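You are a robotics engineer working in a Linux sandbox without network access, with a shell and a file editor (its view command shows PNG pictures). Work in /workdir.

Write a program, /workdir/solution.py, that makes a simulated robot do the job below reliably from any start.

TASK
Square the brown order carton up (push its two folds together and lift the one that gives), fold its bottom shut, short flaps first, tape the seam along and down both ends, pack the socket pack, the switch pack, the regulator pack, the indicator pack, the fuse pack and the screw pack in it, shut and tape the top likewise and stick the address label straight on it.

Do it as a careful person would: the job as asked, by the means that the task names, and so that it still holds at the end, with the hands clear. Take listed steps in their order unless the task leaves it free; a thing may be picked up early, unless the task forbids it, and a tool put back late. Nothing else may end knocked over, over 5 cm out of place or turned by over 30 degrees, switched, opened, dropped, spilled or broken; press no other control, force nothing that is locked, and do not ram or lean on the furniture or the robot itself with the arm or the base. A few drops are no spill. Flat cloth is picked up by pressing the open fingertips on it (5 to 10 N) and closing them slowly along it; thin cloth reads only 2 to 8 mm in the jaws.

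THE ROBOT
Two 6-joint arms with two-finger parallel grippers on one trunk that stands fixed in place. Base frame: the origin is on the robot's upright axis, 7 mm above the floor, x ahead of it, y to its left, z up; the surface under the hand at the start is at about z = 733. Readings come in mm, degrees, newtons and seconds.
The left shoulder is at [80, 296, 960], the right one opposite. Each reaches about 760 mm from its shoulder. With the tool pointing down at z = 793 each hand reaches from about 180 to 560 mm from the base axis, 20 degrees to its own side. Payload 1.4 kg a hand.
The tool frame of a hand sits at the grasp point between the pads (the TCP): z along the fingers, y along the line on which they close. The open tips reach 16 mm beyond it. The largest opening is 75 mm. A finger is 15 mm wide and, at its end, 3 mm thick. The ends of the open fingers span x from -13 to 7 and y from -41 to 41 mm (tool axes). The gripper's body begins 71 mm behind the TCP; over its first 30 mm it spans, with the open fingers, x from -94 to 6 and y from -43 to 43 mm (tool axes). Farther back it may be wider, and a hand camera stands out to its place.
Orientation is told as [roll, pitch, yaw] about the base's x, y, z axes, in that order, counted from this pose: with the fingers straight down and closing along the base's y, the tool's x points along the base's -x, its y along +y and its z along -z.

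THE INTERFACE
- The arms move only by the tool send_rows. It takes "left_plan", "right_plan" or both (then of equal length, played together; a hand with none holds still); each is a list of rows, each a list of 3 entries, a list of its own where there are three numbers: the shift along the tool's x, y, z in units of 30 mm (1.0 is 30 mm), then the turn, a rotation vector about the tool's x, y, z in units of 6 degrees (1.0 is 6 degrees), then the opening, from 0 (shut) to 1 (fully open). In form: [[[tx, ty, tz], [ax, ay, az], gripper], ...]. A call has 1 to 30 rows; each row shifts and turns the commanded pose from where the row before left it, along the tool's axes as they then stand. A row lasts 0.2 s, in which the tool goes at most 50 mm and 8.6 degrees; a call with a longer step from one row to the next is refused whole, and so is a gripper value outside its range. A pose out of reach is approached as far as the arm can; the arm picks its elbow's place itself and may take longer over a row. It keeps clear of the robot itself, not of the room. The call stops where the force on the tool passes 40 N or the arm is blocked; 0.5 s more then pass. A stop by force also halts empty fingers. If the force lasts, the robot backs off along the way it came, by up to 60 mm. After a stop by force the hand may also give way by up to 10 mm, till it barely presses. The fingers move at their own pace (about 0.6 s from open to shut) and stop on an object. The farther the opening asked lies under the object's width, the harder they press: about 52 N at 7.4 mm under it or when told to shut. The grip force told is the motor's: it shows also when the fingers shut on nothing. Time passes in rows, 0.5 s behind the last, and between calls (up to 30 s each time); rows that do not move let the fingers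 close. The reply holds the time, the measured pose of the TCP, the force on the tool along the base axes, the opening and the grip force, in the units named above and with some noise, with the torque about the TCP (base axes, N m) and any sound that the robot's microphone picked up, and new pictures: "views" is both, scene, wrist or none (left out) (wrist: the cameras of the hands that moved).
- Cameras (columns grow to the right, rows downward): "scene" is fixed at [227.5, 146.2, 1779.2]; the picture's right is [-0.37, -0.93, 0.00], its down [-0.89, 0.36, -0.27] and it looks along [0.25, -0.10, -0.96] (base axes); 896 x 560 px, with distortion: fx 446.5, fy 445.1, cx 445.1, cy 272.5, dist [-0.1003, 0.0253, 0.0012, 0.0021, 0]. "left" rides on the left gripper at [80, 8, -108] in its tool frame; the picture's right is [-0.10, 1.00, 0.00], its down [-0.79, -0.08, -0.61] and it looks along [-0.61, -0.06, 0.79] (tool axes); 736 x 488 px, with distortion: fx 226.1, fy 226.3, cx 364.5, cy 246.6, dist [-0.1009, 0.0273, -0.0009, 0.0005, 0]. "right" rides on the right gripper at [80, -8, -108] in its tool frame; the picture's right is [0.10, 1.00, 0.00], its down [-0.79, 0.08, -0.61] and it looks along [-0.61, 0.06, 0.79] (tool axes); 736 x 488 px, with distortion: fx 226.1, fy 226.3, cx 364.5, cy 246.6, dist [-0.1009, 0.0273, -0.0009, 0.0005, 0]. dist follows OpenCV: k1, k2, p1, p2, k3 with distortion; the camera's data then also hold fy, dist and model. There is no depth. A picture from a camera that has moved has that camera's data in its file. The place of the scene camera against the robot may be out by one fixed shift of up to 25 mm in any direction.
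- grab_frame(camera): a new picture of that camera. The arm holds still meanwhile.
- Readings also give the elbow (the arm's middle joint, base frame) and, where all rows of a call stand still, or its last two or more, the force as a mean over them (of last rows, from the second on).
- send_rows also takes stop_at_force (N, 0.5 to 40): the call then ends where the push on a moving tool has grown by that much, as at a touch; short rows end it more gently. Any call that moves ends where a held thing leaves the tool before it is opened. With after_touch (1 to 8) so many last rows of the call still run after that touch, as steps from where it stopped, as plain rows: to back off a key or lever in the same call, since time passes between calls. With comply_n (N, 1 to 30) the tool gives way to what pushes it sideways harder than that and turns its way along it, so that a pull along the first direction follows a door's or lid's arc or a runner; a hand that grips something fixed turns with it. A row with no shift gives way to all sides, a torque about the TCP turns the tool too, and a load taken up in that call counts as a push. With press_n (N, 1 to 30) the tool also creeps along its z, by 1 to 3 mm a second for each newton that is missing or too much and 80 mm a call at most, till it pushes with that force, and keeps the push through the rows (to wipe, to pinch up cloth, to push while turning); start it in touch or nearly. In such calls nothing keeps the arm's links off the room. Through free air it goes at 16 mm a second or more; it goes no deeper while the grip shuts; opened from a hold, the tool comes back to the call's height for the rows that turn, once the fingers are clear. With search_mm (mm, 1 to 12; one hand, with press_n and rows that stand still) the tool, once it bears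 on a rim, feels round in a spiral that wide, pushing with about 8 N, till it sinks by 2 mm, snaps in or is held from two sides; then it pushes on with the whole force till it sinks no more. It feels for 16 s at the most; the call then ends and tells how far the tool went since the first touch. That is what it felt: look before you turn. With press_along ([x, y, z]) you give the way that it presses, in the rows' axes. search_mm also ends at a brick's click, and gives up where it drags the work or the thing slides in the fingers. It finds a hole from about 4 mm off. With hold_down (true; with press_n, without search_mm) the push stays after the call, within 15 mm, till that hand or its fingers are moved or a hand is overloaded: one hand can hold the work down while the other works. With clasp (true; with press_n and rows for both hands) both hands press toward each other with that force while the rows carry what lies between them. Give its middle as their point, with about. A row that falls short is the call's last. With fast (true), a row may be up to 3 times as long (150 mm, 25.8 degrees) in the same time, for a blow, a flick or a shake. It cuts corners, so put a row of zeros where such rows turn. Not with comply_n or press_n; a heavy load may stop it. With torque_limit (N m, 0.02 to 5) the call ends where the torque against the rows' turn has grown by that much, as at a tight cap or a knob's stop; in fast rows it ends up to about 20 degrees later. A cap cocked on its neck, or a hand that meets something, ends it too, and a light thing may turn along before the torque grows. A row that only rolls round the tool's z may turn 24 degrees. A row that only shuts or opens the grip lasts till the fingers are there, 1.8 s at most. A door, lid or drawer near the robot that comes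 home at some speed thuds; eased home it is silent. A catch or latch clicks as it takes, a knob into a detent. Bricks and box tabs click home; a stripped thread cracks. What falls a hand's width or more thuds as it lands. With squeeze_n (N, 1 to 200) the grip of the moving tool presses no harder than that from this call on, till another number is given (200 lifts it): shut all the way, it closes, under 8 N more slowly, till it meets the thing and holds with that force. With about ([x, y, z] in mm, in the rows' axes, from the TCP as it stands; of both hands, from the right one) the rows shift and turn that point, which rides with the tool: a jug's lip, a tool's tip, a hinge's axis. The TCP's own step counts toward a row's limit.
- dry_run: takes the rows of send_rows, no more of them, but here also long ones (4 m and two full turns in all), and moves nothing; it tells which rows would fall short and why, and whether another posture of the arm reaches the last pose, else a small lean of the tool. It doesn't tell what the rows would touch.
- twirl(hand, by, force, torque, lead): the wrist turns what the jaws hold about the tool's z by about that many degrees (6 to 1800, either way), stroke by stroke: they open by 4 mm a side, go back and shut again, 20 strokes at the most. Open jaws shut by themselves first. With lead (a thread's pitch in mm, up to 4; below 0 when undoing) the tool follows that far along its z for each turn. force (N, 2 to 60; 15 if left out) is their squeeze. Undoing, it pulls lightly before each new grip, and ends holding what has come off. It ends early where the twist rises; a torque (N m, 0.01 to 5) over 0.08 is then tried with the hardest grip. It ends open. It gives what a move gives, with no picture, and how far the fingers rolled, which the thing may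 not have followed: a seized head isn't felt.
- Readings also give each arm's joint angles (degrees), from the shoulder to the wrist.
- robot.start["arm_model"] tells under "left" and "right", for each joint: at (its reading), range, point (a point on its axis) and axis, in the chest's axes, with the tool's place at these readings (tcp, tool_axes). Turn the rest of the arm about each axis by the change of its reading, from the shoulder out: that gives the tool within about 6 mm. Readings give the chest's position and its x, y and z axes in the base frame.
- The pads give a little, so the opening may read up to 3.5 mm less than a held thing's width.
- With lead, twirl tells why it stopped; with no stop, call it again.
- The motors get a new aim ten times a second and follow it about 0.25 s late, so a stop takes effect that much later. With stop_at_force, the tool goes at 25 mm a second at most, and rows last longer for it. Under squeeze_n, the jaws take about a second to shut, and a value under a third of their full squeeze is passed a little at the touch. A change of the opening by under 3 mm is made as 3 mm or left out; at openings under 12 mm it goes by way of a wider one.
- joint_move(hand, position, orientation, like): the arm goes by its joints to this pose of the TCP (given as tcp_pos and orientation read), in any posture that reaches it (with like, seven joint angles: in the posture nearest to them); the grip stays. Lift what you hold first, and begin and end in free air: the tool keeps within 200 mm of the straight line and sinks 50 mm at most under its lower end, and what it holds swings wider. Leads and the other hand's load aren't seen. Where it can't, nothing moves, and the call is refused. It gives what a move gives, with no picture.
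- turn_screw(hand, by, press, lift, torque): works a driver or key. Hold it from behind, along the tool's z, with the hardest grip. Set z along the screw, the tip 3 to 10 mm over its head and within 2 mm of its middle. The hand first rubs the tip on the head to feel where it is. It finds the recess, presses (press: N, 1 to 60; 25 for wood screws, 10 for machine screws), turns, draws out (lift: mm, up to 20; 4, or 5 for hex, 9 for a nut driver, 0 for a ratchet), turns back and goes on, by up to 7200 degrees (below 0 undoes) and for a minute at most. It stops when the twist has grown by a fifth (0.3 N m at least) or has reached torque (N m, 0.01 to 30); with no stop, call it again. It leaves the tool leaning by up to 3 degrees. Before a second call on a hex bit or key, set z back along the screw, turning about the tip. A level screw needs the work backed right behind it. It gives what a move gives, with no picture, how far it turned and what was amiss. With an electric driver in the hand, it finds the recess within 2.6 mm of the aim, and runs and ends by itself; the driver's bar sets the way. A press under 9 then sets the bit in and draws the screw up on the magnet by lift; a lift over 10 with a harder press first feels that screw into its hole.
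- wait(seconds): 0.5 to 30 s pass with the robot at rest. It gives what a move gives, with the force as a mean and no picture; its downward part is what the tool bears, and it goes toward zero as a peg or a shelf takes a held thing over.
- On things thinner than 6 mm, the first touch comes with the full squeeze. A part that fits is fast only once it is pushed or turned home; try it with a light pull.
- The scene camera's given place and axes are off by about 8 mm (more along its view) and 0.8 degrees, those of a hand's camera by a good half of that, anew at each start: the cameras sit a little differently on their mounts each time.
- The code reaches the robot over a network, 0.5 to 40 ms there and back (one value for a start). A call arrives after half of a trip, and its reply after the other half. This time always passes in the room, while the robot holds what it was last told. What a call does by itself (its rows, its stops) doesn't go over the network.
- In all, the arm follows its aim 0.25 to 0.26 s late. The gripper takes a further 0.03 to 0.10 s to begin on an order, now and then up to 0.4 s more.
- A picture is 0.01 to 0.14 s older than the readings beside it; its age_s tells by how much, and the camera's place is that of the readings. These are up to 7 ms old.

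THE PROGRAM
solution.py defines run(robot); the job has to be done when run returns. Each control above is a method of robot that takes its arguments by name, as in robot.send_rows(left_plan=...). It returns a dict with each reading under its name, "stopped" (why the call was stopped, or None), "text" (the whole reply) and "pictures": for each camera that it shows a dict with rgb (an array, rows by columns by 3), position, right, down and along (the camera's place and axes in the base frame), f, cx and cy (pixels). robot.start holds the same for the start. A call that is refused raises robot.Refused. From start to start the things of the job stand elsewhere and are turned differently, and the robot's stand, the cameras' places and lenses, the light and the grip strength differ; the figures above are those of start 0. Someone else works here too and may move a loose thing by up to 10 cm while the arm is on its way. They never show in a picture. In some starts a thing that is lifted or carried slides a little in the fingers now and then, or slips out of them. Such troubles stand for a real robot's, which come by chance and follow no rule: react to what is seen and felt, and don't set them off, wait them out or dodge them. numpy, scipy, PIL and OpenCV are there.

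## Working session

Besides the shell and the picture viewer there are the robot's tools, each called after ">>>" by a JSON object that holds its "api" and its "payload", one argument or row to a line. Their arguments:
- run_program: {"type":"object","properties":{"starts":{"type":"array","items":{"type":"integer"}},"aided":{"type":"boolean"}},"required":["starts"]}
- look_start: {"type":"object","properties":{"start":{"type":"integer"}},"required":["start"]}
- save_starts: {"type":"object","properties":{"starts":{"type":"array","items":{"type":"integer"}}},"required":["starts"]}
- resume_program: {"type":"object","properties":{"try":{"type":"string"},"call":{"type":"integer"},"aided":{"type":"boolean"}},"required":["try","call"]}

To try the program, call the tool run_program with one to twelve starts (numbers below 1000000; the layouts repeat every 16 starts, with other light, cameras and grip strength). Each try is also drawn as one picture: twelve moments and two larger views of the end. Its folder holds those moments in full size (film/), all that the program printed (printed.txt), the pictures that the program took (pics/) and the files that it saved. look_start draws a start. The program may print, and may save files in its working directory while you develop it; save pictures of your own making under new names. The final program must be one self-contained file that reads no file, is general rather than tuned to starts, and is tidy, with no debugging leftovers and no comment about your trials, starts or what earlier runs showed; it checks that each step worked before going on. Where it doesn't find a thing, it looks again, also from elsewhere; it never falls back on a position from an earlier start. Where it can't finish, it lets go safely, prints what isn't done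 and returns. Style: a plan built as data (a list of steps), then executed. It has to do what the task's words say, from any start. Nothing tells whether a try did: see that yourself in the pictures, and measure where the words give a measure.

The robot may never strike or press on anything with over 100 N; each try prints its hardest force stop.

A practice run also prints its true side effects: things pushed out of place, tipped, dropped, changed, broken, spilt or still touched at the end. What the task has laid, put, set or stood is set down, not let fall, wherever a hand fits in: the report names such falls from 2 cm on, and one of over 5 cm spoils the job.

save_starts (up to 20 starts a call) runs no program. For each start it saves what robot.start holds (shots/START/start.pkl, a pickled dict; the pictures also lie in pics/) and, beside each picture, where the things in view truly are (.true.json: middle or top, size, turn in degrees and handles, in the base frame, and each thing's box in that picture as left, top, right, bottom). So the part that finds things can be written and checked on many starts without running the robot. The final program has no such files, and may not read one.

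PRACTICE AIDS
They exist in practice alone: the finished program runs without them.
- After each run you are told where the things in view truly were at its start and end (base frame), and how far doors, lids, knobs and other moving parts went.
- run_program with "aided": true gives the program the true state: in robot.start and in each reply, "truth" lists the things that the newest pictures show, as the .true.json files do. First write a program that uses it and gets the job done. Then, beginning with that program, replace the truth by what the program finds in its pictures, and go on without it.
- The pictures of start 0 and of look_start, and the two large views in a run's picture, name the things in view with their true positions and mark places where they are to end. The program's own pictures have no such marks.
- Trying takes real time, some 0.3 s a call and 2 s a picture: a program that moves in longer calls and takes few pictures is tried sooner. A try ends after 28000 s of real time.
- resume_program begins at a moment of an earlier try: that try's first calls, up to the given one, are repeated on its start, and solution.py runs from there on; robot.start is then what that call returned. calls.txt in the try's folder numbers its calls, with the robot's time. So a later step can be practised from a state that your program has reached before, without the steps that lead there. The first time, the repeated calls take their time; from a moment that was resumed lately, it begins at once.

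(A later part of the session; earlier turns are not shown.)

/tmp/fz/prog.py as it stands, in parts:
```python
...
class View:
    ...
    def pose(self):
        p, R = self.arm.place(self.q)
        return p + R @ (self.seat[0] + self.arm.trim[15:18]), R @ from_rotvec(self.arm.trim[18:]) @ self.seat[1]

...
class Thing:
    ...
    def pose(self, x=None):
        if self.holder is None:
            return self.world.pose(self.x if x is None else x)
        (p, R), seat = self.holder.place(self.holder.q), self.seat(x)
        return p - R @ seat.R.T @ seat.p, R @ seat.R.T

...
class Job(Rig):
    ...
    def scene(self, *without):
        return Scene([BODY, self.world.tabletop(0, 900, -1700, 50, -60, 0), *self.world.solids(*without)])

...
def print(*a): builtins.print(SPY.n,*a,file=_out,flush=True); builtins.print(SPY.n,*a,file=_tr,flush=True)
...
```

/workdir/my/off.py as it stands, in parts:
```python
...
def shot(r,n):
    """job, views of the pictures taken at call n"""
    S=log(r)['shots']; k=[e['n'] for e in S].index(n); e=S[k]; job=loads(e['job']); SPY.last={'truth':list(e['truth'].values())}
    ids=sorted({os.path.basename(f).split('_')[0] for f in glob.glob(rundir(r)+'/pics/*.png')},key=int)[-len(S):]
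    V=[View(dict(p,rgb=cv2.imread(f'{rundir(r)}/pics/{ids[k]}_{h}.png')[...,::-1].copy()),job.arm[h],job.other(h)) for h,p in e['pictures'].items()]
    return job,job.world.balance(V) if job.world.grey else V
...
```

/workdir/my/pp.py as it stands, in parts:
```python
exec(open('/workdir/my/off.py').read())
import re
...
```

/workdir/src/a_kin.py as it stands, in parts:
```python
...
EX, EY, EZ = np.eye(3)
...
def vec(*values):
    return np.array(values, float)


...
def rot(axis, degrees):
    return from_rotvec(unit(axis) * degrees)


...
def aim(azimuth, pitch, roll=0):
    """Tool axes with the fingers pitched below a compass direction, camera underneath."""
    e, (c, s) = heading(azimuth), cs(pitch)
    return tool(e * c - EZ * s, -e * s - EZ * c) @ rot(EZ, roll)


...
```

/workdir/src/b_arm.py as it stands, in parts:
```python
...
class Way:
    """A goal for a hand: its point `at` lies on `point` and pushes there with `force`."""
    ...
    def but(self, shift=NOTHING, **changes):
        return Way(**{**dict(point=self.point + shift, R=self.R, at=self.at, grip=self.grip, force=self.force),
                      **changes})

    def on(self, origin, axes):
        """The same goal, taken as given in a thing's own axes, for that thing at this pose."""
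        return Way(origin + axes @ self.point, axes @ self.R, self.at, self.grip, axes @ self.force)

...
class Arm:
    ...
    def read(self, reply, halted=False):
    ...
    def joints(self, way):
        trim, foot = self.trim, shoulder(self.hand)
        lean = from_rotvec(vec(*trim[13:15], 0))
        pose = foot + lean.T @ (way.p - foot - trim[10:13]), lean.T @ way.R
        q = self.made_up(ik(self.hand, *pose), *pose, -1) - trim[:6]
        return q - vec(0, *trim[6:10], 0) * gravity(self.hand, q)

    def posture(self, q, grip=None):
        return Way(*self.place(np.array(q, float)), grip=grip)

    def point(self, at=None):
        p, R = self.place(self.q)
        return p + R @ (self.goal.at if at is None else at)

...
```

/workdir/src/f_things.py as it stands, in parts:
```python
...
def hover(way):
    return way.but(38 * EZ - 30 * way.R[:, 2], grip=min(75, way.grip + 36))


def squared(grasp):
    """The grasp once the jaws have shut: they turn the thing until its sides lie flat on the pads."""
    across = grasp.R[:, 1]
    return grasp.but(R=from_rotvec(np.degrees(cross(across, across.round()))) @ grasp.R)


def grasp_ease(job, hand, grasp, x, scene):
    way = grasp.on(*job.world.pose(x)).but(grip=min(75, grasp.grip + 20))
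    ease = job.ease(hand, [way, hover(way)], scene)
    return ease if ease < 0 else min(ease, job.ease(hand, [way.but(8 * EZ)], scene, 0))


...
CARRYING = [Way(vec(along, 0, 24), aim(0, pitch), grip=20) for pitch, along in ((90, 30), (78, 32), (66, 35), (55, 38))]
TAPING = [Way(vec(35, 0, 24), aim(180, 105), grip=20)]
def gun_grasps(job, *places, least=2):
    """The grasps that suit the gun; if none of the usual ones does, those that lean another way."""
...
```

```bash
cd /workdir && cat src/e_job.py && cat src/b_arm.py
```

```text
# ---------------------------------------------------------------- getting about and looking

HOME = (-10, 0, 90, 60, 90, 0)
VIAS = [HOME, (-30, 10, 90, 10, 60, 0), (15, -10, 80, 50, 90, 0)]
# Postures that show the table from many sides, so that the arms' own errors come out.
SURVEY = [(12, 14, 147, -34, 43, 58), (52, -16, 136, 17, 110, 49), (4, 30, 101, -8, 24, 91), (4, 36, 91, 79, 55, 77),
          (-23, 27, 110, 73, 64, 33), (21, 30, 83, 39, 51, 13), (-19, 40, 78, 67, 26, -78), (-34, -12, 142, -5, 22, -67),
          (-23, 9, 137, -21, 48, -63), (23, 30, 87, 55, 52, -107), (44, -15, 137, 49, 116, -108)]
OVERVIEW = [(20, -8, 112, 60, 128, -96), (40, 9, 70, 79, 119, -101), (1, 14, 50, 78, 118, -79)]


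class Job(Rig):
    """The robot together with what it knows of the room."""

    def __init__(self, robot):
        super().__init__(robot)
        self.world = World(self.arm)
        self.station = self.gun_home = None

    def other(self, hand):
        return self.right if hand == "left" else self.left

    def scene(self, *without):
        return Scene([BODY, self.world.tabletop(0, 900, -1700, 50, -60, 0), *self.world.solids(*without)])

    def ease(self, hand, ways, scene, skip=TIP_BALLS):
        """How well some poses suit the arm: the least of its room and of twice its joints' slack."""
        arm = self.arm[hand]
        ease = 2 * min(map(arm.slack, ways))
        return ease - 100 if ease < 0 else min(ease, *(scene.room(arm.balls(way)[skip:ARM_BALLS]) for way in ways))

    def easiest(self, hand, make, options, *without, enough=16):
        """Of the options for a function that makes ways, the first that suits well, or else the best."""
        scene = self.scene(*without)
        ease, ways = first_good(((self.ease(hand, ways, scene), ways) for ways in itertools.starmap(make, options)), enough)
        if ease < 8 or VERBOSE: print('  !ease', hand, round(ease))  #DEV
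        return ways

    def easiest_pair(self, make, shared, options, *without, enough=16):
        """The same for both hands, which also have to agree on one of the shared options."""
        scene = self.scene(*without)

        def pair(choice):
            eases, ways = zip(*(first_good(((self.ease(hand, ways, scene), ways) for option in options
                                            for ways in [make(hand, choice, *option)]), enough) for hand in HANDS))
            return min(eases), dict(zip(HANDS, ways))

        ease, ways = first_good(map(pair, shared), enough)
        if ease < 8 or VERBOSE: print('  !ease', round(ease), [(w[0].point, round(-57 * math.asin(w[0].R[2, 2]))) for w in ways.values()])  #DEV
        return ways

    def route(self, hand, goal, others):
        """The shortest chain of joint moves that keeps clear of the room and of the other arm's balls."""
        arm, scene = self.arm[hand], self.scene()
        ends = [arm.goal.but(force=NOTHING), goal]
        vias = [end.but(up * EZ - back * end.R[:, 2]) for end in ends for up, back in ((35, 0), (70, 0), (150, 0), (40, 80))]
        vias += [arm.posture(arm.joints(end) - (0, lift, 0, 0, 0, 0)) for end in ends for lift in (9, 20, 45)]
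        nodes = ends + [via.but(grip=goal.grip) for via in vias + list(map(arm.posture, VIAS)) if arm.slack(via) > 1]
        joints = list(map(arm.joints, nodes))

        def rooms(way):
            grip = goal.grip if norm(way.p - arm.goal.p) > 70 else None
            spheres = arm.balls(way.but(grip=grip))
            return vec(*scene.rooms(spheres), apart(spheres, others) - 15, arm.leeway(arm.joints(way), grip) + 8)

        tight = [(end.p, np.minimum(rooms(end), 16) - 4) for end in ends]

        def needed(way):
            return np.minimum(22, np.min([had + .12 * norm(way.p - p) for p, had in tight], 0))

        @lru_cache(None)
        def spare(i, j):
            ways = map(arm.posture, np.linspace(joints[i], joints[j], 3 + int(length(i, j) / 3)))
            return min((rooms(way) - needed(way)).min() for way in ways)

        def length(i, j):
            return norm((joints[i] - joints[j]) * (1, 1, 1, .6, .5, .4))

        chains = [(0, *between, 1) for count in range(3) for between in itertools.permutations(range(2, len(nodes)), count)]
        chains.sort(key=lambda stops: sum(map(length, stops, stops[1:])) + 5 * len(stops))
        best = first_good(((min(map(spare, stops, stops[1:])), stops) for stops in chains), 0)
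        if best[0] < 0 or tight[1][1].min() < 1: print('  !route', hand, round(best[0]), best[1], [round(t[1].min()) + 4 for t in tight], goal.point)  #DEV
        if best[0] < -25:
            raise Trouble(f"the {hand} hand has no free way")
        return [nodes[i] for i in best[1][1:]]

    def travel(self, **goals):
        """Through free air; both hands go at once where they cannot meet."""
        where = {hand: arm.balls(arm.goal) for hand, arm in self.arm.items()}
        paths = {}
        for hand in sorted(goals, key=lambda hand: -apart(self.arm[hand].balls(goals[hand]), where[self.other(hand).hand])):
            arm = self.arm[hand]
            pace = (28, 4.5) if arm.load[0] > 2 else (38, 6.8)
            paths[hand] = arm.swing(self.route(hand, goals[hand], where[self.other(hand).hand]), *pace)
            where[hand] = arm.balls(goals[hand])
        if len(paths) == 2 and all(apart(*(self.arm[hand].balls(path[min(i, len(path) - 1)]) for hand, path in paths.items())) > 40
                                   for i in range(max(map(len, paths.values())))):
            self.play(paths)
        else:
            for hand, path in paths.items():
                self.play({hand: path})
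        for hand in goals:
            if norm(self.arm[hand].point() - self.arm[hand].goal.point) > 18:
                raise Trouble(f"the {hand} hand is held up")

    def go_home(self, *hands):
        self.travel(**{hand: self.arm[hand].posture(HOME) for hand in hands})

    def shoot(self, *hands):
        pictures = self.pictures(hands)
        return [View(pictures[hand], self.arm[hand], self.other(hand)) for hand in hands]

    def views(self, *hands):
        return self.world.balance(self.shoot(*hands))

    def gaze(self, hand, target):
        """A pose from which the hand's camera looks down on the target."""
        line = (target - shoulder(hand)) * (1, 1, 0)
        radius = np.clip(norm(line) - 310, 150, 280)
        eye = shoulder(hand) * (1, 1, 0) + unit(line) * radius + (self.world.level + 390) * EZ
        return Way(eye, aim(bearing(line), min(76, bearing((norm(line) - radius, eye[2] - target[2])) + 16)), CAMERA, 75)

    def behold(self, thing):
        """Views of a thing from both empty hands."""
        hands = [hand for hand, arm in self.arm.items() if not arm.load[0]]
        self.travel(**{hand: self.gaze(hand, thing.corners().mean(0)) for hand in hands})
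        return self.views(*hands)

    def overview(self):
        views, hands = [], [hand for hand, arm in self.arm.items() if not arm.load[0]]
        for q in OVERVIEW:
            self.travel(**{hand: self.arm[hand].posture(q, 75) for hand in hands})
            views += self.views(*hands)
        return views

    def find(self, thing, views=None):
        """Finds a thing in these views, or from over it, or else from all round."""
        if not any(self.world.find(thing, look()) for look in
                   [lambda: views] * bool(views) + [partial(self.behold, thing), self.overview]):
            raise Trouble(f"the {thing.name} is nowhere to be seen")

    def approach(self, thing, **goals):
        """Goes to poses beside a thing and makes sure that the thing is still there; gives the views from there."""
        before = thing.x.copy()
        self.travel(**goals)
        views = self.views(*goals)
        if self.world.find(thing, views, False):
            return views
        self.find(thing)
        if abs(thing.x - before)[:3].max() > 15:
            raise Trouble(f"the {thing.name} lies elsewhere now")
        self.travel(**goals)
        return self.views(*goals)


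def survey(job):
    views = []
    job.swing(**{hand: arm.posture(HOME, 75) for hand, arm in job.arm.items()})
    for q in SURVEY + OVERVIEW:
        job.swing(**{hand: arm.posture(q) for hand, arm in job.arm.items()})
        views += job.shoot(*HANDS)
    job.world.survey(views)
    job.station = choose_station(job.world)
    for arm in job.arm.values():
        arm.rest()


def choose_station(world):
    """Where the carton is worked on: between the arms, well on the table and clear of the feeder."""
    edge = world.corner[:2] @ cs(world.corner[2]) / cs(world.corner[2])[0]
    x = np.clip(edge + 110, 425, 460)
    return vec(x, max(10, *(y + 305 - max(0, far - x - 100) for far, y, _ in world.feeder.corners())), 0)


# ---------------------------------------------------------------- soft-arm control

STIFFNESS = np.radians([80, 80, 80, 10, 10, 10])    # N m a degree
FRICTION = vec(.28, .62, .56, .5, .45, .4)          # degrees of lag that move a joint
FLEX = vec(.04, .04, .04, .1, .1, .1)               # share of the lag that no encoder sees
# Joint offsets, sag of joints 2 to 5, shift and tilt of the arm's foot, shift and turn of its camera.
TRIM = np.concatenate([np.zeros(6), (.04, .05, .6, .9), np.zeros(11)])
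TRIM_SPREAD = vec(1, 1, 1, 5, 2, 4, .1, .1, .3, .3, 4, 4, 4, 1, 1, 5, 5, 5, .4, .4, .4)
# Balls (x, y, z, radius in the tool's axes) that fill a finger, and the gripper's body with its camera.
FINGER = np.array([(0, 1, 11, 4), (-8, 4, -10, 9), (-8, 14, -50, 14), (-42, 14, -45, 14), (-78, 14, -62, 14)])
PALM = np.array([(x, y, -84, 19) for x in (-12, -44, -76) for y in (-25, 25)]
                + [(-44, 0, -125, 30), (82, 0, -112, 16), (52, 0, -118, 14)])
TIP_BALLS, WRIST_BALL = 4, 2 * len(FINGER) + len(PALM)
ARM_BALLS = WRIST_BALL + 11


class Trouble(Exception):
    """A step did not do what it was meant to."""


def balls(hand, q, width=0):
    """Balls that fill the fingers, the gripper's body, the wrist, the forearm and the upper arm."""
    p, R, (_, root, elbow, cuff, wrist, _), axes = chain(hand, q)
    finger = FINGER + (0, width / 2, 0, 0)
    local = np.vstack([np.hstack([finger, finger * (1, -1, 1, 1)]).reshape(-1, 4), PALM])
    arm = [(*wrist, 31), (*(wrist + 62 * SIDE[hand] * axes[4]), 34), (*cuff, 42)]
    arm += [(*(cuff + (elbow - cuff) * t), 38) for t in (.25, .5, .75)]
    arm += [(*(elbow + (root - elbow) * t), 55) for t in (0, .2, .4, .6, .8)]
    return np.vstack([np.column_stack([p + local[:, :3] @ R.T, local[:, 3]]), arm])


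def apart(a, b):
    """The least gap between two sets of balls."""
    return (np.linalg.norm(a[:, None, :3] - b[:, :3], axis=-1) - a[:, 3:] - b[:, 3]).min()


class Scene:
    """Convex solids that the arms have to keep clear of."""

    def __init__(self, solids):
        normals, offsets = zip(*map(faces, solids))
        self.normals, self.offsets = np.vstack(normals), np.concatenate(offsets)
        self.firsts = np.cumsum([0, *map(len, offsets)])[:-1]

    def rooms(self, spheres):
        """The gap between the balls and each solid."""
        beyond = np.maximum.reduceat(spheres[:, :3] @ self.normals.T - self.offsets, self.firsts, 1)
        return (beyond - spheres[:, 3:]).min(0)

    def room(self, spheres):
        return self.rooms(spheres).min()


# The trunk; and the trunk, the mast and the shoulders with the margin that the robot keeps from them.
BODY = block(-100, 145, -425, 425, 600, 890)
GUARD = Scene([BODY, block(-100, 167, -435, 435, 600, 862), prism(disc(-38, 0, 35, 8), 600, 1800),
               *(prism(disc(*shoulder(hand)[:2], 70, 8), 600, 1025) for hand in HANDS)])


class Way:
    """A goal for a hand: its point `at` lies on `point` and pushes there with `force`."""

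    def __init__(self, point, R, at=NOTHING, grip=None, force=NOTHING):
        self.point, self.R, self.at, self.grip, self.force = point, R, at, grip, force
        self.p = point - R @ at

    def but(self, shift=NOTHING, **changes):
        return Way(**{**dict(point=self.point + shift, R=self.R, at=self.at, grip=self.grip, force=self.force),
                      **changes})

    def on(self, origin, axes):
        """The same goal, taken as given in a thing's own axes, for that thing at this pose."""
        return Way(origin + axes @ self.point, axes @ self.R, self.at, self.grip, axes @ self.force)

    def toward(self, other, t):
        start = self.p + self.R @ other.at
        return Way(start + (other.point - start) * t, from_rotvec(rotvec(other.R @ self.R.T) * t) @ self.R,
                   other.at, other.grip, self.force + (other.force - self.force) * t)


def listed(route):
    return route if isinstance(route, list) else [route]


class Arm:
    """Turns readings into true places, and true goals and pushes into commands."""

    def __init__(self, hand, reply):
        self.hand, self.trim, self.lead = hand, TRIM.copy(), np.zeros(6)
        self.unload()
        self.read(reply, True)
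        self.grip = min(75, self.width)

    def unload(self):
        """The load is a weight and its place in the tool's axes; the cargo is the balls that fill what is held."""
        self.load, self.cargo = (0, NOTHING), np.zeros((0, 4))

    def read(self, reply, halted=False):
        self.reading = {"position": reply[self.hand + "_tcp_pos"], "orientation": reply[self.hand + "_orientation"],
                        "like": reply[self.hand + "_joint angles"]}
        self.told = vec(*self.reading["position"]), from_rpy(self.reading["orientation"])
        self.width = reply[self.hand + "_grip_width"]
        if halted:
            self.sent = self.told
        q = ik(self.hand, *self.told)
        self.lag = ik(self.hand, *self.sent) - q
        self.q = q - FLEX * self.lag
        if halted:
            self.rest()

    def rest(self):
        self.goal, self.q_goal = self.posture(self.q), self.q

    def made_up(self, q, p, R, sense):
        """The robot makes up for a wrist offset by a shift of the tool, as far as a small change of the joints can."""
        change = ik(self.hand, p + sense * 3.6 * self.trim[3] * EX, R) - q
        return q + change / max(1, abs(change).max() / 7.8)

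    def place(self, q):
        trim, foot = self.trim, shoulder(self.hand)
        q = q + trim[:6] + vec(0, *trim[6:10], 0) * gravity(self.hand, q)
        p, R = fk(self.hand, self.made_up(q, *fk(self.hand, q), 1))
        lean = from_rotvec(vec(*trim[13:15], 0))
        return foot + trim[10:13] + lean @ (p - foot), lean @ R

    def joints(self, way):
        trim, foot = self.trim, shoulder(self.hand)
        lean = from_rotvec(vec(*trim[13:15], 0))
        pose = foot + lean.T @ (way.p - foot - trim[10:13]), lean.T @ way.R
        q = self.made_up(ik(self.hand, *pose), *pose, -1) - trim[:6]
        return q - vec(0, *trim[6:10], 0) * gravity(self.hand, q)

    def posture(self, q, grip=None):
        return Way(*self.place(np.array(q, float)), grip=grip)

    def point(self, at=None):
        p, R = self.place(self.q)
        return p + R @ (self.goal.at if at is None else at)

    def balls(self, way):
        own = balls(self.hand, ik(self.hand, way.p, way.R), self.width if way.grip is None else way.grip)
        return np.vstack([own, np.column_stack([way.p + self.cargo[:, :3] @ way.R.T, self.cargo[:, 3]])])

    def leeway(self, q, grip):
        """How far the hand stays from where the robot would stop it for its own body's sake."""
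        return GUARD.room(balls(self.hand, q, self.width if grip is None else grip)[:WRIST_BALL + 3])

    def slack(self, way):
        """How far the joints stay from their limits, and the hand from the body.
        The more there is to make up for, the farther the elbow has to stay from straight."""
        q, offset = self.joints(way), self.trim[3]
        q = np.array([q + self.strain(q, way), q, q + self.trim[:6], q - vec(0, 0, 8 * max(0, offset - 2), 0, 0, 0)])
        low = (q - Q_LOW) / (1, 1, max(2, -offset - 2), 1, 1, 1)
        return min(low.min(), (Q_MAX - q).min(), self.leeway(q[0], way.grip))

    def strain(self, q, way):
        """How far the command has to lie beyond the goal to give its push and carry the load."""
        weight, middle = self.load
        torque = joint_torques(self.hand, q, way.force, way.at) + joint_torques(self.hand, q, EZ * weight, middle)
        return torque / STIFFNESS * (1 + FLEX)

    def aims(self, ways):
        aims = [ik(self.hand, *self.sent)]
        worst = (0,)  #DEV
        for way in ways:
            q = self.joints(way)
            self.lead = np.clip(self.lead + 3 * (q - self.q_goal), -FRICTION, FRICTION)
            self.q_goal, self.goal = q, way
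            wanted = q + self.strain(q, way) + self.lead
            aims.append(np.clip(wanted, Q_LOW, Q_MAX))
            worst = max(worst, (abs(aims[-1] - wanted).max(), tuple(wanted.round()), tuple(way.point.round())))  #DEV
        if worst[0] > .5: print('  !limit', self.hand, *map(np.array, worst[1:]))  #DEV
        return aims

    def stride(self, qa, qb):
        """The length of a step, as a share of the longest row."""
        (p, R), (r, S) = fk(self.hand, qa), fk(self.hand, qb)
        return max(norm(p - r) / 46, angle(R, S) / 8)

    def row(self, q, grip):
        (p0, R0), (p, R) = self.sent, fk(self.hand, q)
        self.sent = p, R
        self.grip = self.grip if grip is None else grip
        return [(R0.T @ (p - p0) / 30).tolist(), (rotvec(R0.T @ R) / 6).tolist(), float(np.clip(self.grip / 75, 0, 1))]

    def steps(self, a, b, speed, turn):
        strain = self.strain(self.joints(b), b) - self.strain(self.joints(a), a)
        far = max(norm(b.p - a.p), norm(b.point - a.p - a.R @ b.at))
        pushing = abs(strain / vec(1, 1, 1, 3, 3, 3)).max()
        return max(1, math.ceil(max(far / speed, angle(a.R, b.R) / turn) + pushing))

    def swing(self, route, speed, turn):
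        path = []
        for a, b in zip([self.goal] + route, route):
            qa, qb = self.joints(a), self.joints(b)
            ways = [self.posture(q) for q in np.linspace(qa, qb, 13)]
            pace = max(max(norm(u.p - v.p) / speed, angle(u.R, v.R) / turn) for u, v in zip(ways, ways[1:]))
            path += [self.posture(q, b.grip) for q in np.linspace(qa, qb, math.ceil(12 * pace) + 1)[1:-1]] + [b]
        return [way.but(grip=None) if i < 2 and (way.grip or 0) > self.grip else way
                for i, way in enumerate(path[:-1])] + path[-1:]


class Rig:
    """Both arms together. Speeds are in millimetres and degrees a row."""

    def __init__(self, robot):
        self.robot, self.heard = robot, ""
        self.arm = {hand: Arm(hand, robot.start) for hand in HANDS}
        self.left, self.right = self.arm.values()

    def play(self, paths, **options):
        count = max(map(len, paths.values()))
        paths = {hand: (path + path[-1:] * count)[:count] for hand, path in paths.items()}
        aims = {hand: self.arm[hand].aims(path) for hand, path in paths.items()}
        beats = []
        for i in range(count):
            stride = max(self.arm[hand].stride(q[i], q[i + 1]) for hand, q in aims.items())
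            parts = 1 if stride < 1 else math.ceil(1.3 * stride)
            beats += [(i, (k + 1) / parts) for k in range(parts)]
        for first in range(0, len(beats), 30):
            reply = self.call("send_rows", **options, **{
                hand + "_plan": [self.arm[hand].row(q[i] + (q[i + 1] - q[i]) * t, paths[hand][i].grip)
                                 for i, t in beats[first:first + 30]] for hand, q in aims.items()})
        return reply

    def call(self, control, **arguments):
        try:
            reply = getattr(self.robot, control)(**arguments)
        except self.robot.Refused as refusal:
            for arm in self.arm.values():
                arm.sent = arm.told
            raise Trouble(f"the robot refused a move: {refusal}") from None
        self.heard += "".join(line for line in reply["text"].splitlines() if line.startswith("heard"))
        stopped = reply["stopped"] or ("out of reach" in reply["text"] and "a pose was out of reach")
        for arm in self.arm.values():
            arm.read(reply, bool(stopped))
        if stopped:
            raise Trouble(stopped)
        return reply

    def move(self, speed=30, turn=6, **routes):
        """Straight legs through each hand's ways; the hands keep in step."""
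        routes = {hand: [self.arm[hand].goal] + listed(route) for hand, route in routes.items()}
        paths = {hand: [] for hand in routes}
        for i in range(1, max(map(len, routes.values()))):
            legs = {hand: (route + route[-1:] * i)[i - 1:i + 1] for hand, route in routes.items()}
            count = max(self.arm[hand].steps(a, b, speed, turn) for hand, (a, b) in legs.items())
            for hand, (a, b) in legs.items():
                paths[hand] += [a.toward(b, (k + 1) / count) for k in range(count)]
        self.play(paths)

    def swing(self, speed=38, turn=6.8, **routes):
        """By the joints, for long ways through free air."""
        self.play({hand: self.arm[hand].swing(listed(route), speed, turn) for hand, route in routes.items()})

    def jaws(self, hand, grip, rows=4, **options):
        self.play({hand: [self.arm[hand].goal.but(grip=grip)] * rows}, **options)

    def pictures(self, hands):
        return self.play({hand: [self.arm[hand].goal] for hand in hands}, views="wrist")["pictures"]

    def wait(self, seconds):
        self.call("wait", seconds=seconds)

    def anchor(self):
        """Rows are steps from the last command; this makes that command known again after a stop."""
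        for hand, arm in self.arm.items():
            arm.sent = arm.told
            self.call("joint_move", hand=hand, **arm.reading)
```

```bash
cd /workdir && cat my/off.py && tail -40 runs/109_start169/out.txt && tail -60 runs/109_start169/trace.txt | cut -c1-220; cat my/ma.sh; cat my/fz.sh
```

```text
"""offline loader"""
import pickle,glob,sys,time,os
sys.path.insert(0,'/workdir/my'); os.makedirs('/tmp/off',exist_ok=True); os.chdir('/tmp/off')
for f in sorted(glob.glob('/workdir/src/*.py'))+['/workdir/my/dev.py']: exec(compile(open(f).read(),f,'exec'))
from builtins import print
SPY=types.SimpleNamespace(n=0,last={})
def rundir(r): return glob.glob(f'/workdir/runs/{r}')[0]
def log(r): return pickle.load(open(rundir(r)+'/log.pkl','rb'))
def shot(r,n):
    """job, views of the pictures taken at call n"""
    S=log(r)['shots']; k=[e['n'] for e in S].index(n); e=S[k]; job=loads(e['job']); SPY.last={'truth':list(e['truth'].values())}
    ids=sorted({os.path.basename(f).split('_')[0] for f in glob.glob(rundir(r)+'/pics/*.png')},key=int)[-len(S):]
    V=[View(dict(p,rgb=cv2.imread(f'{rundir(r)}/pics/{ids[k]}_{h}.png')[...,::-1].copy()),job.arm[h],job.other(h)) for h,p in e['pictures'].items()]
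    return job,job.world.balance(V) if job.world.grey else V
def load(s):
    L=pickle.load(open(glob.glob(f'/workdir/runs/{"059" if s<8 else "060"}_start{s}/log.pkl')[0],'rb')); T={t['name']:t for e in L for t in e['r'].get('truth',[])}
    A={h:Arm(h,L[0]['r']) for h in HANDS}; V=[]
    for e in L:
        if 'left' not in e['r'].get('pictures',{}): continue
        for h,a in A.items(): a.sent=e['arms'][h]['sent']; a.read(e['r'])
        for h,o in zip(HANDS,HANDS[::-1]): V.append(View(e['r']['pictures'][h],A[h],A[o]))
    return A,V,T
def draw(v,W,things=None,k=1,rad=3):
    i=cv2.resize(v.rgb,None,fx=k,fy=k,interpolation=cv2.INTER_CUBIC); eye=v.pose()[0]
    for t in things or W.things:
        for c,sd in t.parts():
            C=sd.reshape(-1,3)
            for a,b in outline(sd,eye):
                P=(v.project(np.linspace(C[a],C[b],8))+.5)*k-.5; P=P[abs(P).max(1)<3000]
                if len(P)>1: cv2.polylines(i,[(P*16).astype(np.int32)],False,(0,255,255),1,cv2.LINE_AA,4)
        if rad:
            for r in edges(v,t,W.things,rad)[0][2]: cv2.circle(i,tuple(((r[:2]/r[2]*v.focus+v.middle+.5)*k).astype(int).tolist()),2,(255,0,255),-1)
    return i
def show(ims,cols=2):
    ims=list(ims); ims+=[0*ims[0]]*(-len(ims)%cols); cv2.imwrite('/workdir/my/m.png',np.vstack([np.hstack(ims[i:i+cols]) for i in range(0,len(ims),cols)])[...,::-1])
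def mockjob(L):
    job=Job(types.SimpleNamespace(start=pickle.load(open(f'/workdir/shots/{L}/start.pkl','rb')))); W=job.world
    W.level,X,tr,W.board.x,W.corner=pickle.load(open(f'/tmp/cal{L}.pkl','rb'))
    for t,x in zip(W.things,X): t.x=x
    for a,x in zip(W.arms.values(),tr): a.trim=x
    job.station=choose_station(W); return job
def freefit(v,W):
    p0,R0=v.pose(); best=(-1,)
    things=[t for t in W.things if not t.holder]; C=[t.corners() for t in things]
    for s in ((0,0,0),(12,0,0),(12,0,-12),(0,0,-12),(22,0,-5)):
        x=vec(*s,0,0,0)
        for rad in (14,9,6,4,3):
            v.pose=lambda x=x:(p0+x[:3],from_rotvec(x[3:])@R0)
            M=[edges(v,t,W.things,rad)[0] for t in things]
            x,r=solve(lambda x:np.concatenate([misses((p0+x[:3],from_rotvec(x[3:])@R0),c,m) for c,m in zip(C,M)]),x,vec(15,15,15,3,3,3),max(.8,rad/5),3,np.zeros(6))
        best=max(best,(np.exp(-r*r/2).sum(),list(x)))
    x=vec(*best[1]); v.pose=lambda:(p0+x[:3],from_rotvec(x[3:])@R0); tcp=v.arm.place(v.q)[0]
    return round(best[0]),x,x[:3]+(from_rotvec(x[3:])-np.eye(3))@(tcp-p0)
def plot(x,Y,title='',w=420,h=250):
    im=np.full((h,w,3),255,np.uint8); Y=np.array(Y).reshape(len(x),-1); lo,hi=min(Y.min(),0),max(Y.max(),0); x0,x1=min(x),max(x)
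    X=lambda v:int(35+(v-x0)/(x1-x0+1e-9)*(w-45)); Z=lambda v:int(h-20-(v-lo)/(hi-lo+1e-9)*(h-40))
    def ticks(a,b): st=min(s for s in (.1,.2,.5,1,2,5,10,20,50,100,200,500) if (b-a)/s<8); return np.arange(math.ceil(a/st)*st,b+1e-9,st)
    for t in ticks(lo,hi): cv2.line(im,(35,Z(t)),(w,Z(t)),(215,215,215) if t else (120,120,120)); cv2.putText(im,'%g'%round(t,1),(2,Z(t)+4),0,.4,(0,0,0))
    for t in ticks(x0,x1): cv2.line(im,(X(t),15),(X(t),h-15),(215,215,215)); cv2.putText(im,'%g'%round(t,1),(X(t)-10,h-3),0,.4,(0,0,0))
    for y,c in zip(Y.T,((255,0,0),(0,160,0),(0,0,255),(200,150,0))):
        for a,b in zip(x,y): cv2.circle(im,(X(a),Z(b)),2,c,-1)
    cv2.putText(im,title,(40,12),0,.45,(0,0,0)); return im
544 resumed 0.0 [array([-0, 0, 0]), array([0, -0, -0])]
544 == 27 put the tape gun back t1250 real 0
546    see tape [592 -330 -70] d [6 -10 1] 0.27 err [11 -10 1] 
549 put the tape gun back: the right hand is held up
562 put the tape gun back: the right hand is held up
575 put the tape gun back: the right hand is held up
575 FAILED
575 == end t1309 real 48
544 resumed 0.0 [array([-0, 0, 0]), array([0, -0, -0])]
544 == 27 put the tape gun back t1250 real 0
546    see tape [592 -330 -70] d [6 -10 1] 0.27 err [11 -10 1] 
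548    see tape [587 -323 -70] d [1 -3 1] 0.59  
549 put the tape gun back: the right hand is held up
561    see carton [409 -1 -5 92 90 90 90 90] d [-0 1 1] 0.67  
561    see tape [585 -322 -71] d [-2 1 -1] 0.67  
561    see label [436 -512 -4] d [-0 -0 0] 0.83 err [-0 -1 -1] 
562 put the tape gun back: the right hand is held up
574    see carton [409 -2 -6 92 90 90 90 90] d [-1 -1 -0] 0.68  
574    see tape [585 -323 -71] d [-1 -0 0] 0.69  
574    see label [436 -512 -4] d [0 0 0] 0.80 err [-0 -1 -1] 
575 put the tape gun back: the right hand is held up
575 FAILED
575 == end t1309 real 48
#!/bin/bash
# mock on all layouts, two at once
cd /workdir/my; python3 mk.py tries=3 "$@" || exit 1
export OMP_NUM_THREADS=1 N=60
timeout 560 python3 mock.py 0 1 2 3 4 5 6 7 > /tmp/ma0.txt 2>&1 & timeout 560 python3 mock.py 8 9 10 11 12 13 14 15 > /tmp/ma1.txt 2>&1; wait
cat /tmp/ma0.txt /tmp/ma1.txt | grep -vE "slot|park |draw |l20|l5-c|l6-c|l8-c|l9-c|r4-c|r5-c|took|down |stage|route right -[1-5] |== end" | tr '\n' ' ' | sed 's/--- layout/\n/g; s/  */ /g' | cut -c1-${W:-330}
#!/bin/bash
# fz.sh from to : fuzzed mocks; results in /tmp/fz/
mkdir -p /tmp/fz; cd /workdir/my; export OMP_NUM_THREADS=1 N=200
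cat ../src/*.py dev.py > /tmp/fz/prog.py; export PROG=/tmp/fz/prog.py
for s in $(seq $1 $2); do
FUZZ=$s timeout 900 python3 mock.py 0 1 2 3 4 5 6 7 > /tmp/fz/${s}a.txt 2>&1 & FUZZ=$s timeout 900 python3 mock.py 8 9 10 11 12 13 14 15 > /tmp/fz/${s}b.txt 2>&1; wait; done
```

```bash
cd /workdir && cat > /tmp/a.py <<'E'
exec(open('/workdir/my/off.py').read())
job,V=shot('106_start169',548)
gun=job.world.gun; arm=job.right
print(gun.x, job.gun_home, arm.trim[:6])
sc=job.scene(gun)
usual=CARRYING+TAPING
leaning = [Way(vec(30, 0, 24), aim(180, pitch), grip=20) for pitch in (90, 78, 118)]
leaning += [grasp.but(3 * EZ, R=rot(EX, lean) @ grasp.R) for lean in (15, -15) for grasp in usual]
for i,g in enumerate(usual+leaning):
    w=g.on(*gun.pose())
    print(i, round(grasp_ease(job,'right',g,gun.x,sc)), round(grasp_ease(job,'right',squared(g),job.gun_home,sc)), arm.joints(w).round(), arm.joints(hover(w)).round(), 'roundtrip', (arm.posture(arm.joints(hover(w))).p-hover(w).p).round(),(arm.posture(arm.joints(w)).p-w.p).round())
print([ (usual+leaning).index(g) if g in usual else '?' for g in gun_grasps(job,job.gun_home,least=0)])
print(arm.q.round(), arm.q_goal.round(), arm.point()-arm.goal.point)
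E
python3 /tmp/a.py; cat src/a_kin.py | sed -n 95,206p
```

```text
[586 -320 -71] [280 -368 -3] [0 -0 1 -7 2 -3]
0 -119 17 [-9 87 -19 87 89 65] [-9 80 -27 94 89 65] roundtrip [48 -8 191] [66 -11 156]
1 -111 17 [-6 86 2 82 99 67] [-6 79 -5 90 100 68] roundtrip [41 -4 82] [35 -4 49]
2 3 18 [-3 75 34 66 111 69] [-2 70 28 76 111 70] roundtrip [9 -0 14] [7 -1 9]
3 8 -102 [-0 72 45 57 122 70] [2 66 42 67 122 72] roundtrip [-0 0 1] [-0 -0 0]
4 7 -199 [3 74 44 65 103 -104] [4 67 40 75 103 -103] roundtrip [0 0 2] [-0 0 -0]
5 -104 -203 [-1 77 30 77 88 -107] [-1 75 17 90 88 -107] roundtrip [16 -0 24] [10 -0 13]
6 -123 -208 [-5 86 -3 92 77 -111] [-5 79 -15 100 77 -112] roundtrip [49 -4 133] [47 -4 74]
7 11 -195 [7 73 51 57 116 -101] [8 66 50 66 116 -99] roundtrip [-0 0 0] [-0 0 -0]
8 8 20 [-12 72 44 57 81 63] [-12 65 43 66 81 63] roundtrip [-0 -1 1] [-0 -1 0]
9 14 20 [-8 64 58 45 93 66] [-8 56 58 53 93 67] roundtrip [-0 -0 0] [-0 -0 0]
10 16 21 [-5 60 67 36 105 69] [-4 52 68 44 105 70] roundtrip [-0 -0 0] [-0 -0 -0]
11 17 -102 [-2 59 73 28 116 70] [-0 50 74 36 117 72] roundtrip [-0 -0 0] [-0 -0 -0]
12 15 -199 [2 61 72 36 98 -104] [2 52 72 44 99 -104] roundtrip [-0 0 0] [-0 0 -0]
13 -143 20 [-8 88 -74 99 95 67] [-7 82 -88 106 95 68] roundtrip [-95 11 407] [-10 0 397]
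14 -136 20 [-5 87 -56 96 106 69] [-4 81 -68 102 105 70] roundtrip [-29 1 360] [37 -4 333]
15 -128 21 [-2 87 -38 92 116 70] [-0 81 -49 99 116 72] roundtrip [19 -1 289] [62 -2 253]
16 -121 -102 [1 88 -23 88 126 71] [3 82 -32 96 126 73] roundtrip [43 2 211] [65 1 173]
17 -129 -199 [4 89 -22 95 107 -102] [5 83 -33 102 107 -101] roundtrip [36 3 213] [62 4 166]
[2]
[-12 23 61 77 89 3] [-12 23 59 78 89 3] [0 2 -4]
def block(x0, x1, y0, y1, z0=0, z1=1):
    return prism(rectangle(x0, x1, y0, y1), z0, z1)


def faces(solid):
    """Outward normals and offsets of a prism's sides, bottom and top."""
    low, high = solid
    sides = np.cross(np.roll(low, -1, 0) - low, high - low)
    end = cross(low[1] - low[0], low[2] - low[1])
    normals, points = np.vstack([sides, end, end]), np.vstack([low, low[0], high[0]])
    outward = np.sign(((points - solid.mean((0, 1))) * normals).sum(1))
    normals = normals * (outward / np.linalg.norm(normals, axis=1))[:, None]
    return normals, (normals * points).sum(1)


def pierced(planes, origin, rays):
    """Which rays from the origin meet a convex solid."""
    normals, offsets = planes
    rate = rays @ normals.T
    reach = (offsets - normals @ origin) / np.where(abs(rate) < 1e-9, 1e-9, rate)
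    return np.where(rate < -1e-9, reach, 0).max(-1) < np.where(rate > -1e-9, reach, np.inf).min(-1)


def first_good(rated, enough):
    """Of pairs of a rating and a choice, the first that is good enough, or else the best."""
    best = (-np.inf, None)
    for pair in rated:
        best = max(best, pair, key=lambda entry: entry[0])
        if best[0] >= enough:
            break
    return best


def solve(residuals, x, spread, noise, rounds=3, centre=None):
    """Robust Gauss-Newton fit, each parameter tied to its centre with the given spread."""
    x = np.array(x, float)
    centre = x.copy() if centre is None else centre
    for _ in range(rounds):
        r = residuals(x) / noise
        J = np.array([residuals(x + step) / noise - r for step in np.diag(spread) * 1e-3]) * 1e3
        weighted = J / (1 + r * r)
        x -= spread * np.linalg.solve(weighted @ J.T + np.eye(len(x)), weighted @ r + (x - centre) / spread)
    return x, residuals(x)


# ---------------------------------------------------------------- the arm's build

Q_LOW = vec(-148, -88, 22, -88, 4, -118)
Q_MAX = vec(173, 118, 175, 88, 178, 118)
UPPER, FORE, FORE_BEND, WRIST, HAND, CRANK = 264.0, 252.24, 13.76, 74.0, 166.3, 44.0
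TIP = vec(0, 0, 15)
PAD = vec(5, 0, 15)
CAMERA = vec(80, 0, -108)


def shoulder(hand):
    return vec(60, 300 * SIDE[hand], 960)


def chain(hand, q):
    """The tool's place and axes, and a point on each joint's axis with that axis."""
    s = SIDE[hand]
    out, across = heading(-s * q[0]), heading(90 - s * q[0])
    upper, fore, link = (out * cs(t)[1] + EZ * cs(t)[0] for t in (q[1], q[1] + q[2] - FORE_BEND, q[1] + q[2] + q[3]))
    root = shoulder(hand) + 20 * out
    elbow = root + UPPER * upper
    cuff = elbow + FORE * fore
    wrist = cuff + WRIST * link
    z, hinge = link * cs(q[4])[1] - s * across * cs(q[4])[0], cross(across, link)
    x = hinge * cs(q[5])[0] - s * cross(z, hinge) * cs(q[5])[1]
    return (wrist + HAND * z + CRANK * x, np.array([x, cross(z, x), z]).T,
            np.array([shoulder(hand), root, elbow, cuff, wrist, wrist]),
            np.array([-s * EZ, across, across, across, -s * hinge, -s * z]))


def fk(hand, q):
    return chain(hand, q)[:2]


def ik(hand, p, R):
    """Joint angles for a tool pose; beyond reach the elbow angle goes on falling."""
    s, x, z = SIDE[hand], R[:, 0], R[:, 2]
    wrist = p - HAND * z - CRANK * x - shoulder(hand)
    azimuth = bearing(wrist)
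    out, across = heading(azimuth), heading(azimuth + 90)
    tilt = bearing((z[2], z @ out))
    c, n = cs(tilt)
    hinge = out * c - EZ * n
    u, v = wrist @ out - 20 - WRIST * n, wrist[2] - WRIST * c
    length = math.hypot(u, v)
    bend = math.degrees(math.acos(max(-1, min(1, (length ** 2 - UPPER ** 2 - FORE ** 2) / (2 * UPPER * FORE)))))
    lift = bearing((v, u)) - bearing((UPPER + FORE * cs(bend)[0], FORE * cs(bend)[1]))
    return vec(-s * azimuth, lift, bend + FORE_BEND - max(0, length - UPPER - FORE),
               wrap(tilt - lift - bend - FORE_BEND),
               90 + s * math.degrees(math.asin(max(-1, min(1, z @ across)))),
               -s * bearing((x @ hinge, x @ cross(z, hinge))))


def gravity(hand, q):
    """The torque (N m) that the arm's own weight puts on each joint."""
    _, R, (_, root, elbow, cuff, wrist, _), axes = chain(hand, q)
    weight, moment, torque = 1.1, 62.5 * R[:, 2], np.zeros(6)
    for joint, mass, span in ((4, 0, NOTHING), (3, .47, wrist - cuff), (2, .98, cuff - elbow), (1, 1.47, elbow - root)):
        moment = moment + (weight + mass / 2) * span
        weight += mass
        torque[joint] = 9.81e-3 * cross(EZ, moment) @ axes[joint]
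    return torque


def joint_torques(hand, q, force, at):
    p, R, points, axes = chain(hand, q)
    return (np.cross(p + R @ at - points, force) * axes).sum(1) / 1000
```

```bash
cd /workdir && cat my/ed.py && cat my/mock.py && cat src/h_plan.py
```

```text
import glob
def sub(f,a,b,n=1):
    f=glob.glob(f'/workdir/src/{f}*')[0] if len(f)==1 else f
    s=open(f).read(); assert a in s,(f,a); open(f,'w').write(s.replace(a,b) if n==0 else s.replace(a,b,n))
def cut(f,a,z,b):
    """replace from a up to (not incl.) z"""
    f=glob.glob(f'/workdir/src/{f}*')[0]; s=open(f).read(); i=s.index(a); j=s.index(z,i+1) if z else len(s); open(f,'w').write(s[:i]+b+s[j:])
"""Flow mock: beliefs are true, arms follow their goals."""
import sys,os,pickle,resource,time
src=open(os.environ.get('PROG','/workdir/solution.py')).read()
for L in [int(a) for a in sys.argv[1:]]:
    os.makedirs(f'/tmp/mock{L}',exist_ok=True); os.chdir(f'/tmp/mock{L}')
    exec(compile(src,os.environ.get('PROG','/workdir/solution.py'),'exec')); STATES=[]; TRIES=1; VERBOSE=os.environ.get('V')
    def to_rpy(R): M=R@DOWN; return [bearing((M[2,2],M[2,1])),-math.degrees(math.asin(np.clip(M[2,0],-1,1))),bearing(M[:,0])]
    class Mock:
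        class Refused(Exception): pass
        def __init__(s): s.start=pickle.load(open(f'/workdir/shots/{L}/start.pkl','rb')); s.r=dict(s.start,stopped=None,text='',pictures={}); s.r.pop('truth',0); s.start=dict(s.r)
        def send_rows(s,**k):
            for h,a in SPY.job.arm.items():
                for t,r,g in k.get(h+'_plan',[]):
                    assert np.linalg.norm(t)*30<=50 and np.linalg.norm(r)*6<=8.6; s.r[h+'_grip_width']=g*75
                if h+'_plan' in k:
                    q=a.q_goal+(ik(h,*a.sent)-a.q_goal)*FLEX/(1+FLEX); p,R=fk(h,q)
                    if h=='right' and norm(a.goal.force)>14: p=p+10*unit(a.goal.force)
                    s.r[h+'_tcp_pos'],s.r[h+'_orientation']=p.tolist(),to_rpy(R); n=len(k[h+'_plan'])
            return s.wait(.2*n+.5)
        def wait(s,seconds): s.r['time']+=seconds; SPY.job.heard='rip,'*18+'snap'; return dict(s.r)
        def joint_move(s,**k): return s.wait(1)
    def _survey(W,views):
        W.level,X,tr,W.board.x,W.corner=pickle.load(open(f'/tmp/cal{L}.pkl','rb'))
        for t,x in zip(W.things,X): t.x=x
        for a,x in zip(W.arms.values(),tr): a.trim=x
    World.survey=_survey; World.find=lambda *a,**k:True; World.balance=lambda s,v:v; holds=lambda *a:True; refine=lambda *a,**k:1; note=lambda *a:0; cover=lambda *a,**k:0; lies_inside=lambda *a:True; _offs=itertools.cycle((20,-20,0)); off_middle=lambda j,p,v:next(_offs) if SLOTS[p.name][2]>40 else 0; label_pose=lambda *a:NOTHING
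    Job.shoot=lambda s,*h:(s.pictures(h),list(h))[1]; World.tell_stance=lambda s,v:0
    if os.path.exists('/workdir/my/mockx.py'): exec(open('/workdir/my/mockx.py').read())
    def _play(job,paths,old=Rig.play,**k):
        if SPY.step:
            W=job.world; S={'body':Scene([BODY]),'wall':Scene(W.solids()[:1]),'table':Scene([W.tabletop(0,900,-1700,0,-60,0)]),**{t.name:Scene([s for _,s in t.parts()]) for t in W.things+[W.board] if not t.holder and not(t is W.carton and make_plan()[SPY.step][1] in(fold_flaps,square_up,bring_carton,roll_over))}}; worst={}
            for i in range(max(map(len,paths.values()))):
                B={h:a.balls(paths[h][min(i,len(paths[h])-1)] if h in paths else a.goal) for h,a in job.arm.items()}
                v={'hands':apart(*B.values())-10}
                for h in paths:
                    w=paths[h][min(i,len(paths[h])-1)]; q=job.arm[h].joints(w); v[h[0]+'-guard']=job.arm[h].leeway(q+job.arm[h].strain(q,w),w.grip)
                    for n,sc in S.items():
                        if sc.room(B[h][4:ARM_BALLS])<2: j=min(range(4,ARM_BALLS),key=lambda j:sc.room(B[h][j:j+1])); v[f'{h[0]}{j}-{n}']=sc.room(B[h][j:j+1])
                for n,x in v.items(): worst[n]=min(worst.get(n,99),x)
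            bad={n:round(x) for n,x in worst.items() if x<2 and n not in('r6-tape gun','r7-tape gun','l4-carton')}
            seen=job.__dict__.setdefault('bad',{}); bad={n:x for n,x in bad.items() if x<seen.get((SPY.step,n),9)-2}; seen.update({(SPY.step,n):x for n,x in bad.items()})
            if bad: print('  !near',*['%s %d'%k for k in sorted(bad.items(),key=lambda k:k[1])[:3]])
        return old(job,paths,**k)
    Rig.play=_play
    try: run(Mock())
    finally:
        step=''; builtins.print('--- layout',L); shown=0
        for l in open('out.txt'):
            l=l.rstrip().split(' ',1)[1]
            if l.startswith('=='): step=l.split()[1]
            if (os.environ.get('V') or not l.startswith(('== ','   ','  stage')) or step=='end') and shown<int(os.environ.get('N',30)): builtins.print(step,l[:170]); shown+=1


# ---------------------------------------------------------------- the label

LABEL_SPOT = vec(28, 0, UPRIGHT_RIM + 2 * BOARD)


def label_place(job):
    """The first place to the left at which the carton leaves the tape gun's own place free."""
    gun, carton = job.world.gun, job.world.carton
    gap = gaps([gun.corners(job.gun_home)])
    places = [vec(job.station[0], y, 0, *carton.x[3:]) for y in range(0, 161, 20)]
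    return max(places, key=lambda x: min(45, gap(carton.corners(x)).min()))[:3]


def label_pose(views, origin, axes):
    """Where the label's middle lies in a plane and how it is turned there, if it is there."""
    spots = patch(60, 85)
    chart = np.mean([(lookup(view.rgb, view.project(origin + spots @ axes.T)) / view.grey).min(-1) for view in views], 0)
    dark, light = np.percentile(chart, (40, 92))
    white = cv2.morphologyEx(np.uint8(chart > .45 * dark + .55 * light), cv2.MORPH_CLOSE, np.ones((9, 9)))
    patches = cv2.findContours(white, cv2.RETR_EXTERNAL, cv2.CHAIN_APPROX_SIMPLE)[0]
    for middle, size, turn in map(cv2.minAreaRect, patches):
        if min(size) > 30: print('   label at', vec(*middle) + spots[0, 0, :2], '%.1f' % wrap(turn, 90), vec(*size), '%.1f %.1f' % (dark, light))  #DEV
        if light > 1.3 * dark and 60 < min(size) < 92 and 85 < max(size) < 140:
            return spots[0, 0] + vec(*middle, wrap(turn, 90))
    return None


def peel_label(job):
    feeder = job.world.feeder

    def peel(pitch):
        return [Way(vec(along - 57, 0, 75.5 + up), aim(0, pitch, 90), TIP, grip).on(*feeder.pose())
                for along, up, grip in ((-36, 58, 75), (-25, 0, 10 + pitch), (15, 2, 10 + pitch), (15, 6, 0), (13, 15, 0),
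                                        (9, 25, 0), (0, 35, 0), (-15, 50, 0), (-25, 70, 0), (-25, 150, 0))]

    options = [(20,), (28,), (36,), (44,)]
    job.approach(feeder, right=job.easiest("right", peel, options)[0])
    ways = job.easiest("right", peel, options)
    job.move(8, right=ways[:3])
    if not attempt(job, "pinch the label", lambda job: job.jaws("right", 0)) or job.right.width > 4:
        job.move(3, right=ways[2].but(-7 * ways[2].R[:, 2], grip=job.right.width + 4))
        job.jaws("right", 0)
    job.move(5, right=ways[3:])
    job.right.load, job.right.cargo = (.02, TIP), vec((0, 0, 45, 40), (0, 0, 85, 40))


def dab(job, along, push):
    """Ways that bring a left fingertip down on the label, so far from its middle."""
    way = Way(LABEL_SPOT + (0, along, 1), aim(-50, 50), PAD, 0).on(*job.world.carton.pose())
    return [way.but(15 * EZ), way, way.but(force=-push * EZ), way, way.but(15 * EZ)]


def lay_label(job):
    """Peels the label off, sees how it hangs in the jaws, lays it straight on the carton and pins it there."""
    carton, seat = job.world.carton, NOTHING

    def held(back, up, grip=0):
        axes = rot(EZ, -seat[2])
        point = LABEL_SPOT - axes @ vec(seat[0], 38 + back, -up)
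        return Way(point, axes @ aim(90, 30, 90), TIP, grip).on(*carton.pose())

    if not job.right.load[0]:
        peel_label(job)
    job.approach(carton, left=Way(LABEL_SPOT + (0, 170, 210), aim(-33, 45, 45), CAMERA, 0).on(*carton.pose()),
                 right=held(0, 130))
    job.move(8, right=held(0, 85))
    slope = carton.pose()[1] @ rot(EX, -33)
    seat = label_pose(job.views("left"), job.right.point(TIP) + 40 * slope[:, 1], slope)
    if seat is None:
        job.right.unload()
        raise Trouble("the label is not in the jaws")
    job.move(8, right=[held(0, 85), held(0, 8)])
    job.right.cargo = job.right.cargo[:0]
    job.travel(left=dab(job, 32, 0)[0].but(25 * EZ))
    job.move(6, left=dab(job, 32, 5) + dab(job, 7, 8)[:3])
    job.jaws("right", 11)
    job.right.unload()
    job.move(4, right=held(60, 8, 11))
    job.move(right=held(90, 50, 11))
    job.move(8, left=dab(job, 7, 0)[3:])


def rub_label(job):
    carton = job.world.carton
    ways = [way for along in (-12, -30, -47, 12, 30, 47) for way in dab(job, along, 5)]
    job.travel(left=ways[0])
    job.move(8, left=ways + [ways[-1].but(35 * EZ)])
    views = job.behold(carton)
    job.find(carton, views)
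    origin, axes = carton.pose()
    pose = label_pose(views, origin + axes @ LABEL_SPOT, axes)
    if pose is None or abs(pose[2]) > 6:
        raise Trouble("the label does not lie straight on the carton")


# ---------------------------------------------------------------- the plan

def station(job):
    return job.station


def closing(end):
    return [(f"set the carton for the {end} flaps", bring_carton, station),
            (f"fold the short {end} flaps", fold_flaps, True),
            (f"turn the carton for the {end} seam", bring_carton, tape_place),
            (f"fold the long {end} flaps", fold_flaps, False),
            (f"tape the {end} seam", tape_seam)]


def make_plan():
    return [("survey the table", survey),
            ("move the tape gun aside", park_gun),
            ("move the packs aside", gather_packs, True),
            ("slide the flat carton to the middle", slide_flat),
            ("bring the packs within reach", gather_packs, False),
            ("square the carton up", square_up),
            ("stand the carton bottom up", roll_over, LYING),
            *closing("bottom"),
            ("set the carton straight", bring_carton, station),
            ("tip the carton on its side", roll_over, UPTURNED),
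            ("stand the carton on its bottom", roll_over, TIPPED),
            *((f"pack the {name}", stow, name) for name in PACKS),
            *closing("top"),
            ("set the carton for the label", bring_carton, label_place),
            ("put the tape gun back", return_gun),
            ("lay the address label on", lay_label),
            ("press the label down", rub_label),
            ("take the hands away", Job.go_home, *HANDS)]


def retreat(job, arm):
    """A pose a little above the hand's present one and, where it can be, back along its fingers."""
    if arm.goal.p[2] > job.world.level + 320:
        return arm.goal
    back = NOTHING if arm.load[0] else 35 * arm.goal.R[:, 2]
    ways = [arm.goal.but(shift) for shift in (25 * EZ - back, 35 * EZ, 35 * EZ + 20 * EX, NOTHING)]
    return max(ways, key=lambda way: min(2, arm.slack(way)))


def let_go(job):
    """After some trouble: eases off, backs away, sets down what is held and looks at everything anew."""
    world = job.world
    held = {thing.holder.hand: thing for thing in world.things if thing.holder}
    for hand, thing in list(held.items()):
        if job.arm[hand].width < thing.grasp.grip - 8:
            part_with(held.pop(hand))
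    for arm in job.arm.values():
        arm.rest()
    job.move(**{hand: arm.goal.but(grip=arm.width + 15 if hand not in held and arm.width > arm.grip + 5 else None)
                for hand, arm in job.arm.items()})
    job.move(15, **{hand: retreat(job, arm) for hand, arm in job.arm.items()})
    job.anchor()
    for thing in held.values():
        put(job, thing, thing.source)
    views = job.behold(world.carton) + job.overview()
    for thing in world.things:
        world.find(thing, views)


def attempt(job, title, *actions):
    try:
        for action in actions:
            action(job)
    except Trouble as trouble:
        print(f"{title}: {trouble}")
        return False
    return True


def carry_out(job, step):
    title, action, *arguments = step

    def act(job):
        action(job, *arguments)

    return attempt(job, title, act) or any(attempt(job, title, let_go, act) for _ in range(TRIES - 1))


TRIES = 6


def run(robot):
    job, plan = Job(robot), make_plan()
    for i, step in enumerate(plan):
        if not carry_out(job, step):
            attempt(job, "let go", let_go)
            print("Not done:", "; ".join(title for title, *_ in plan[i:]))
            return
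```

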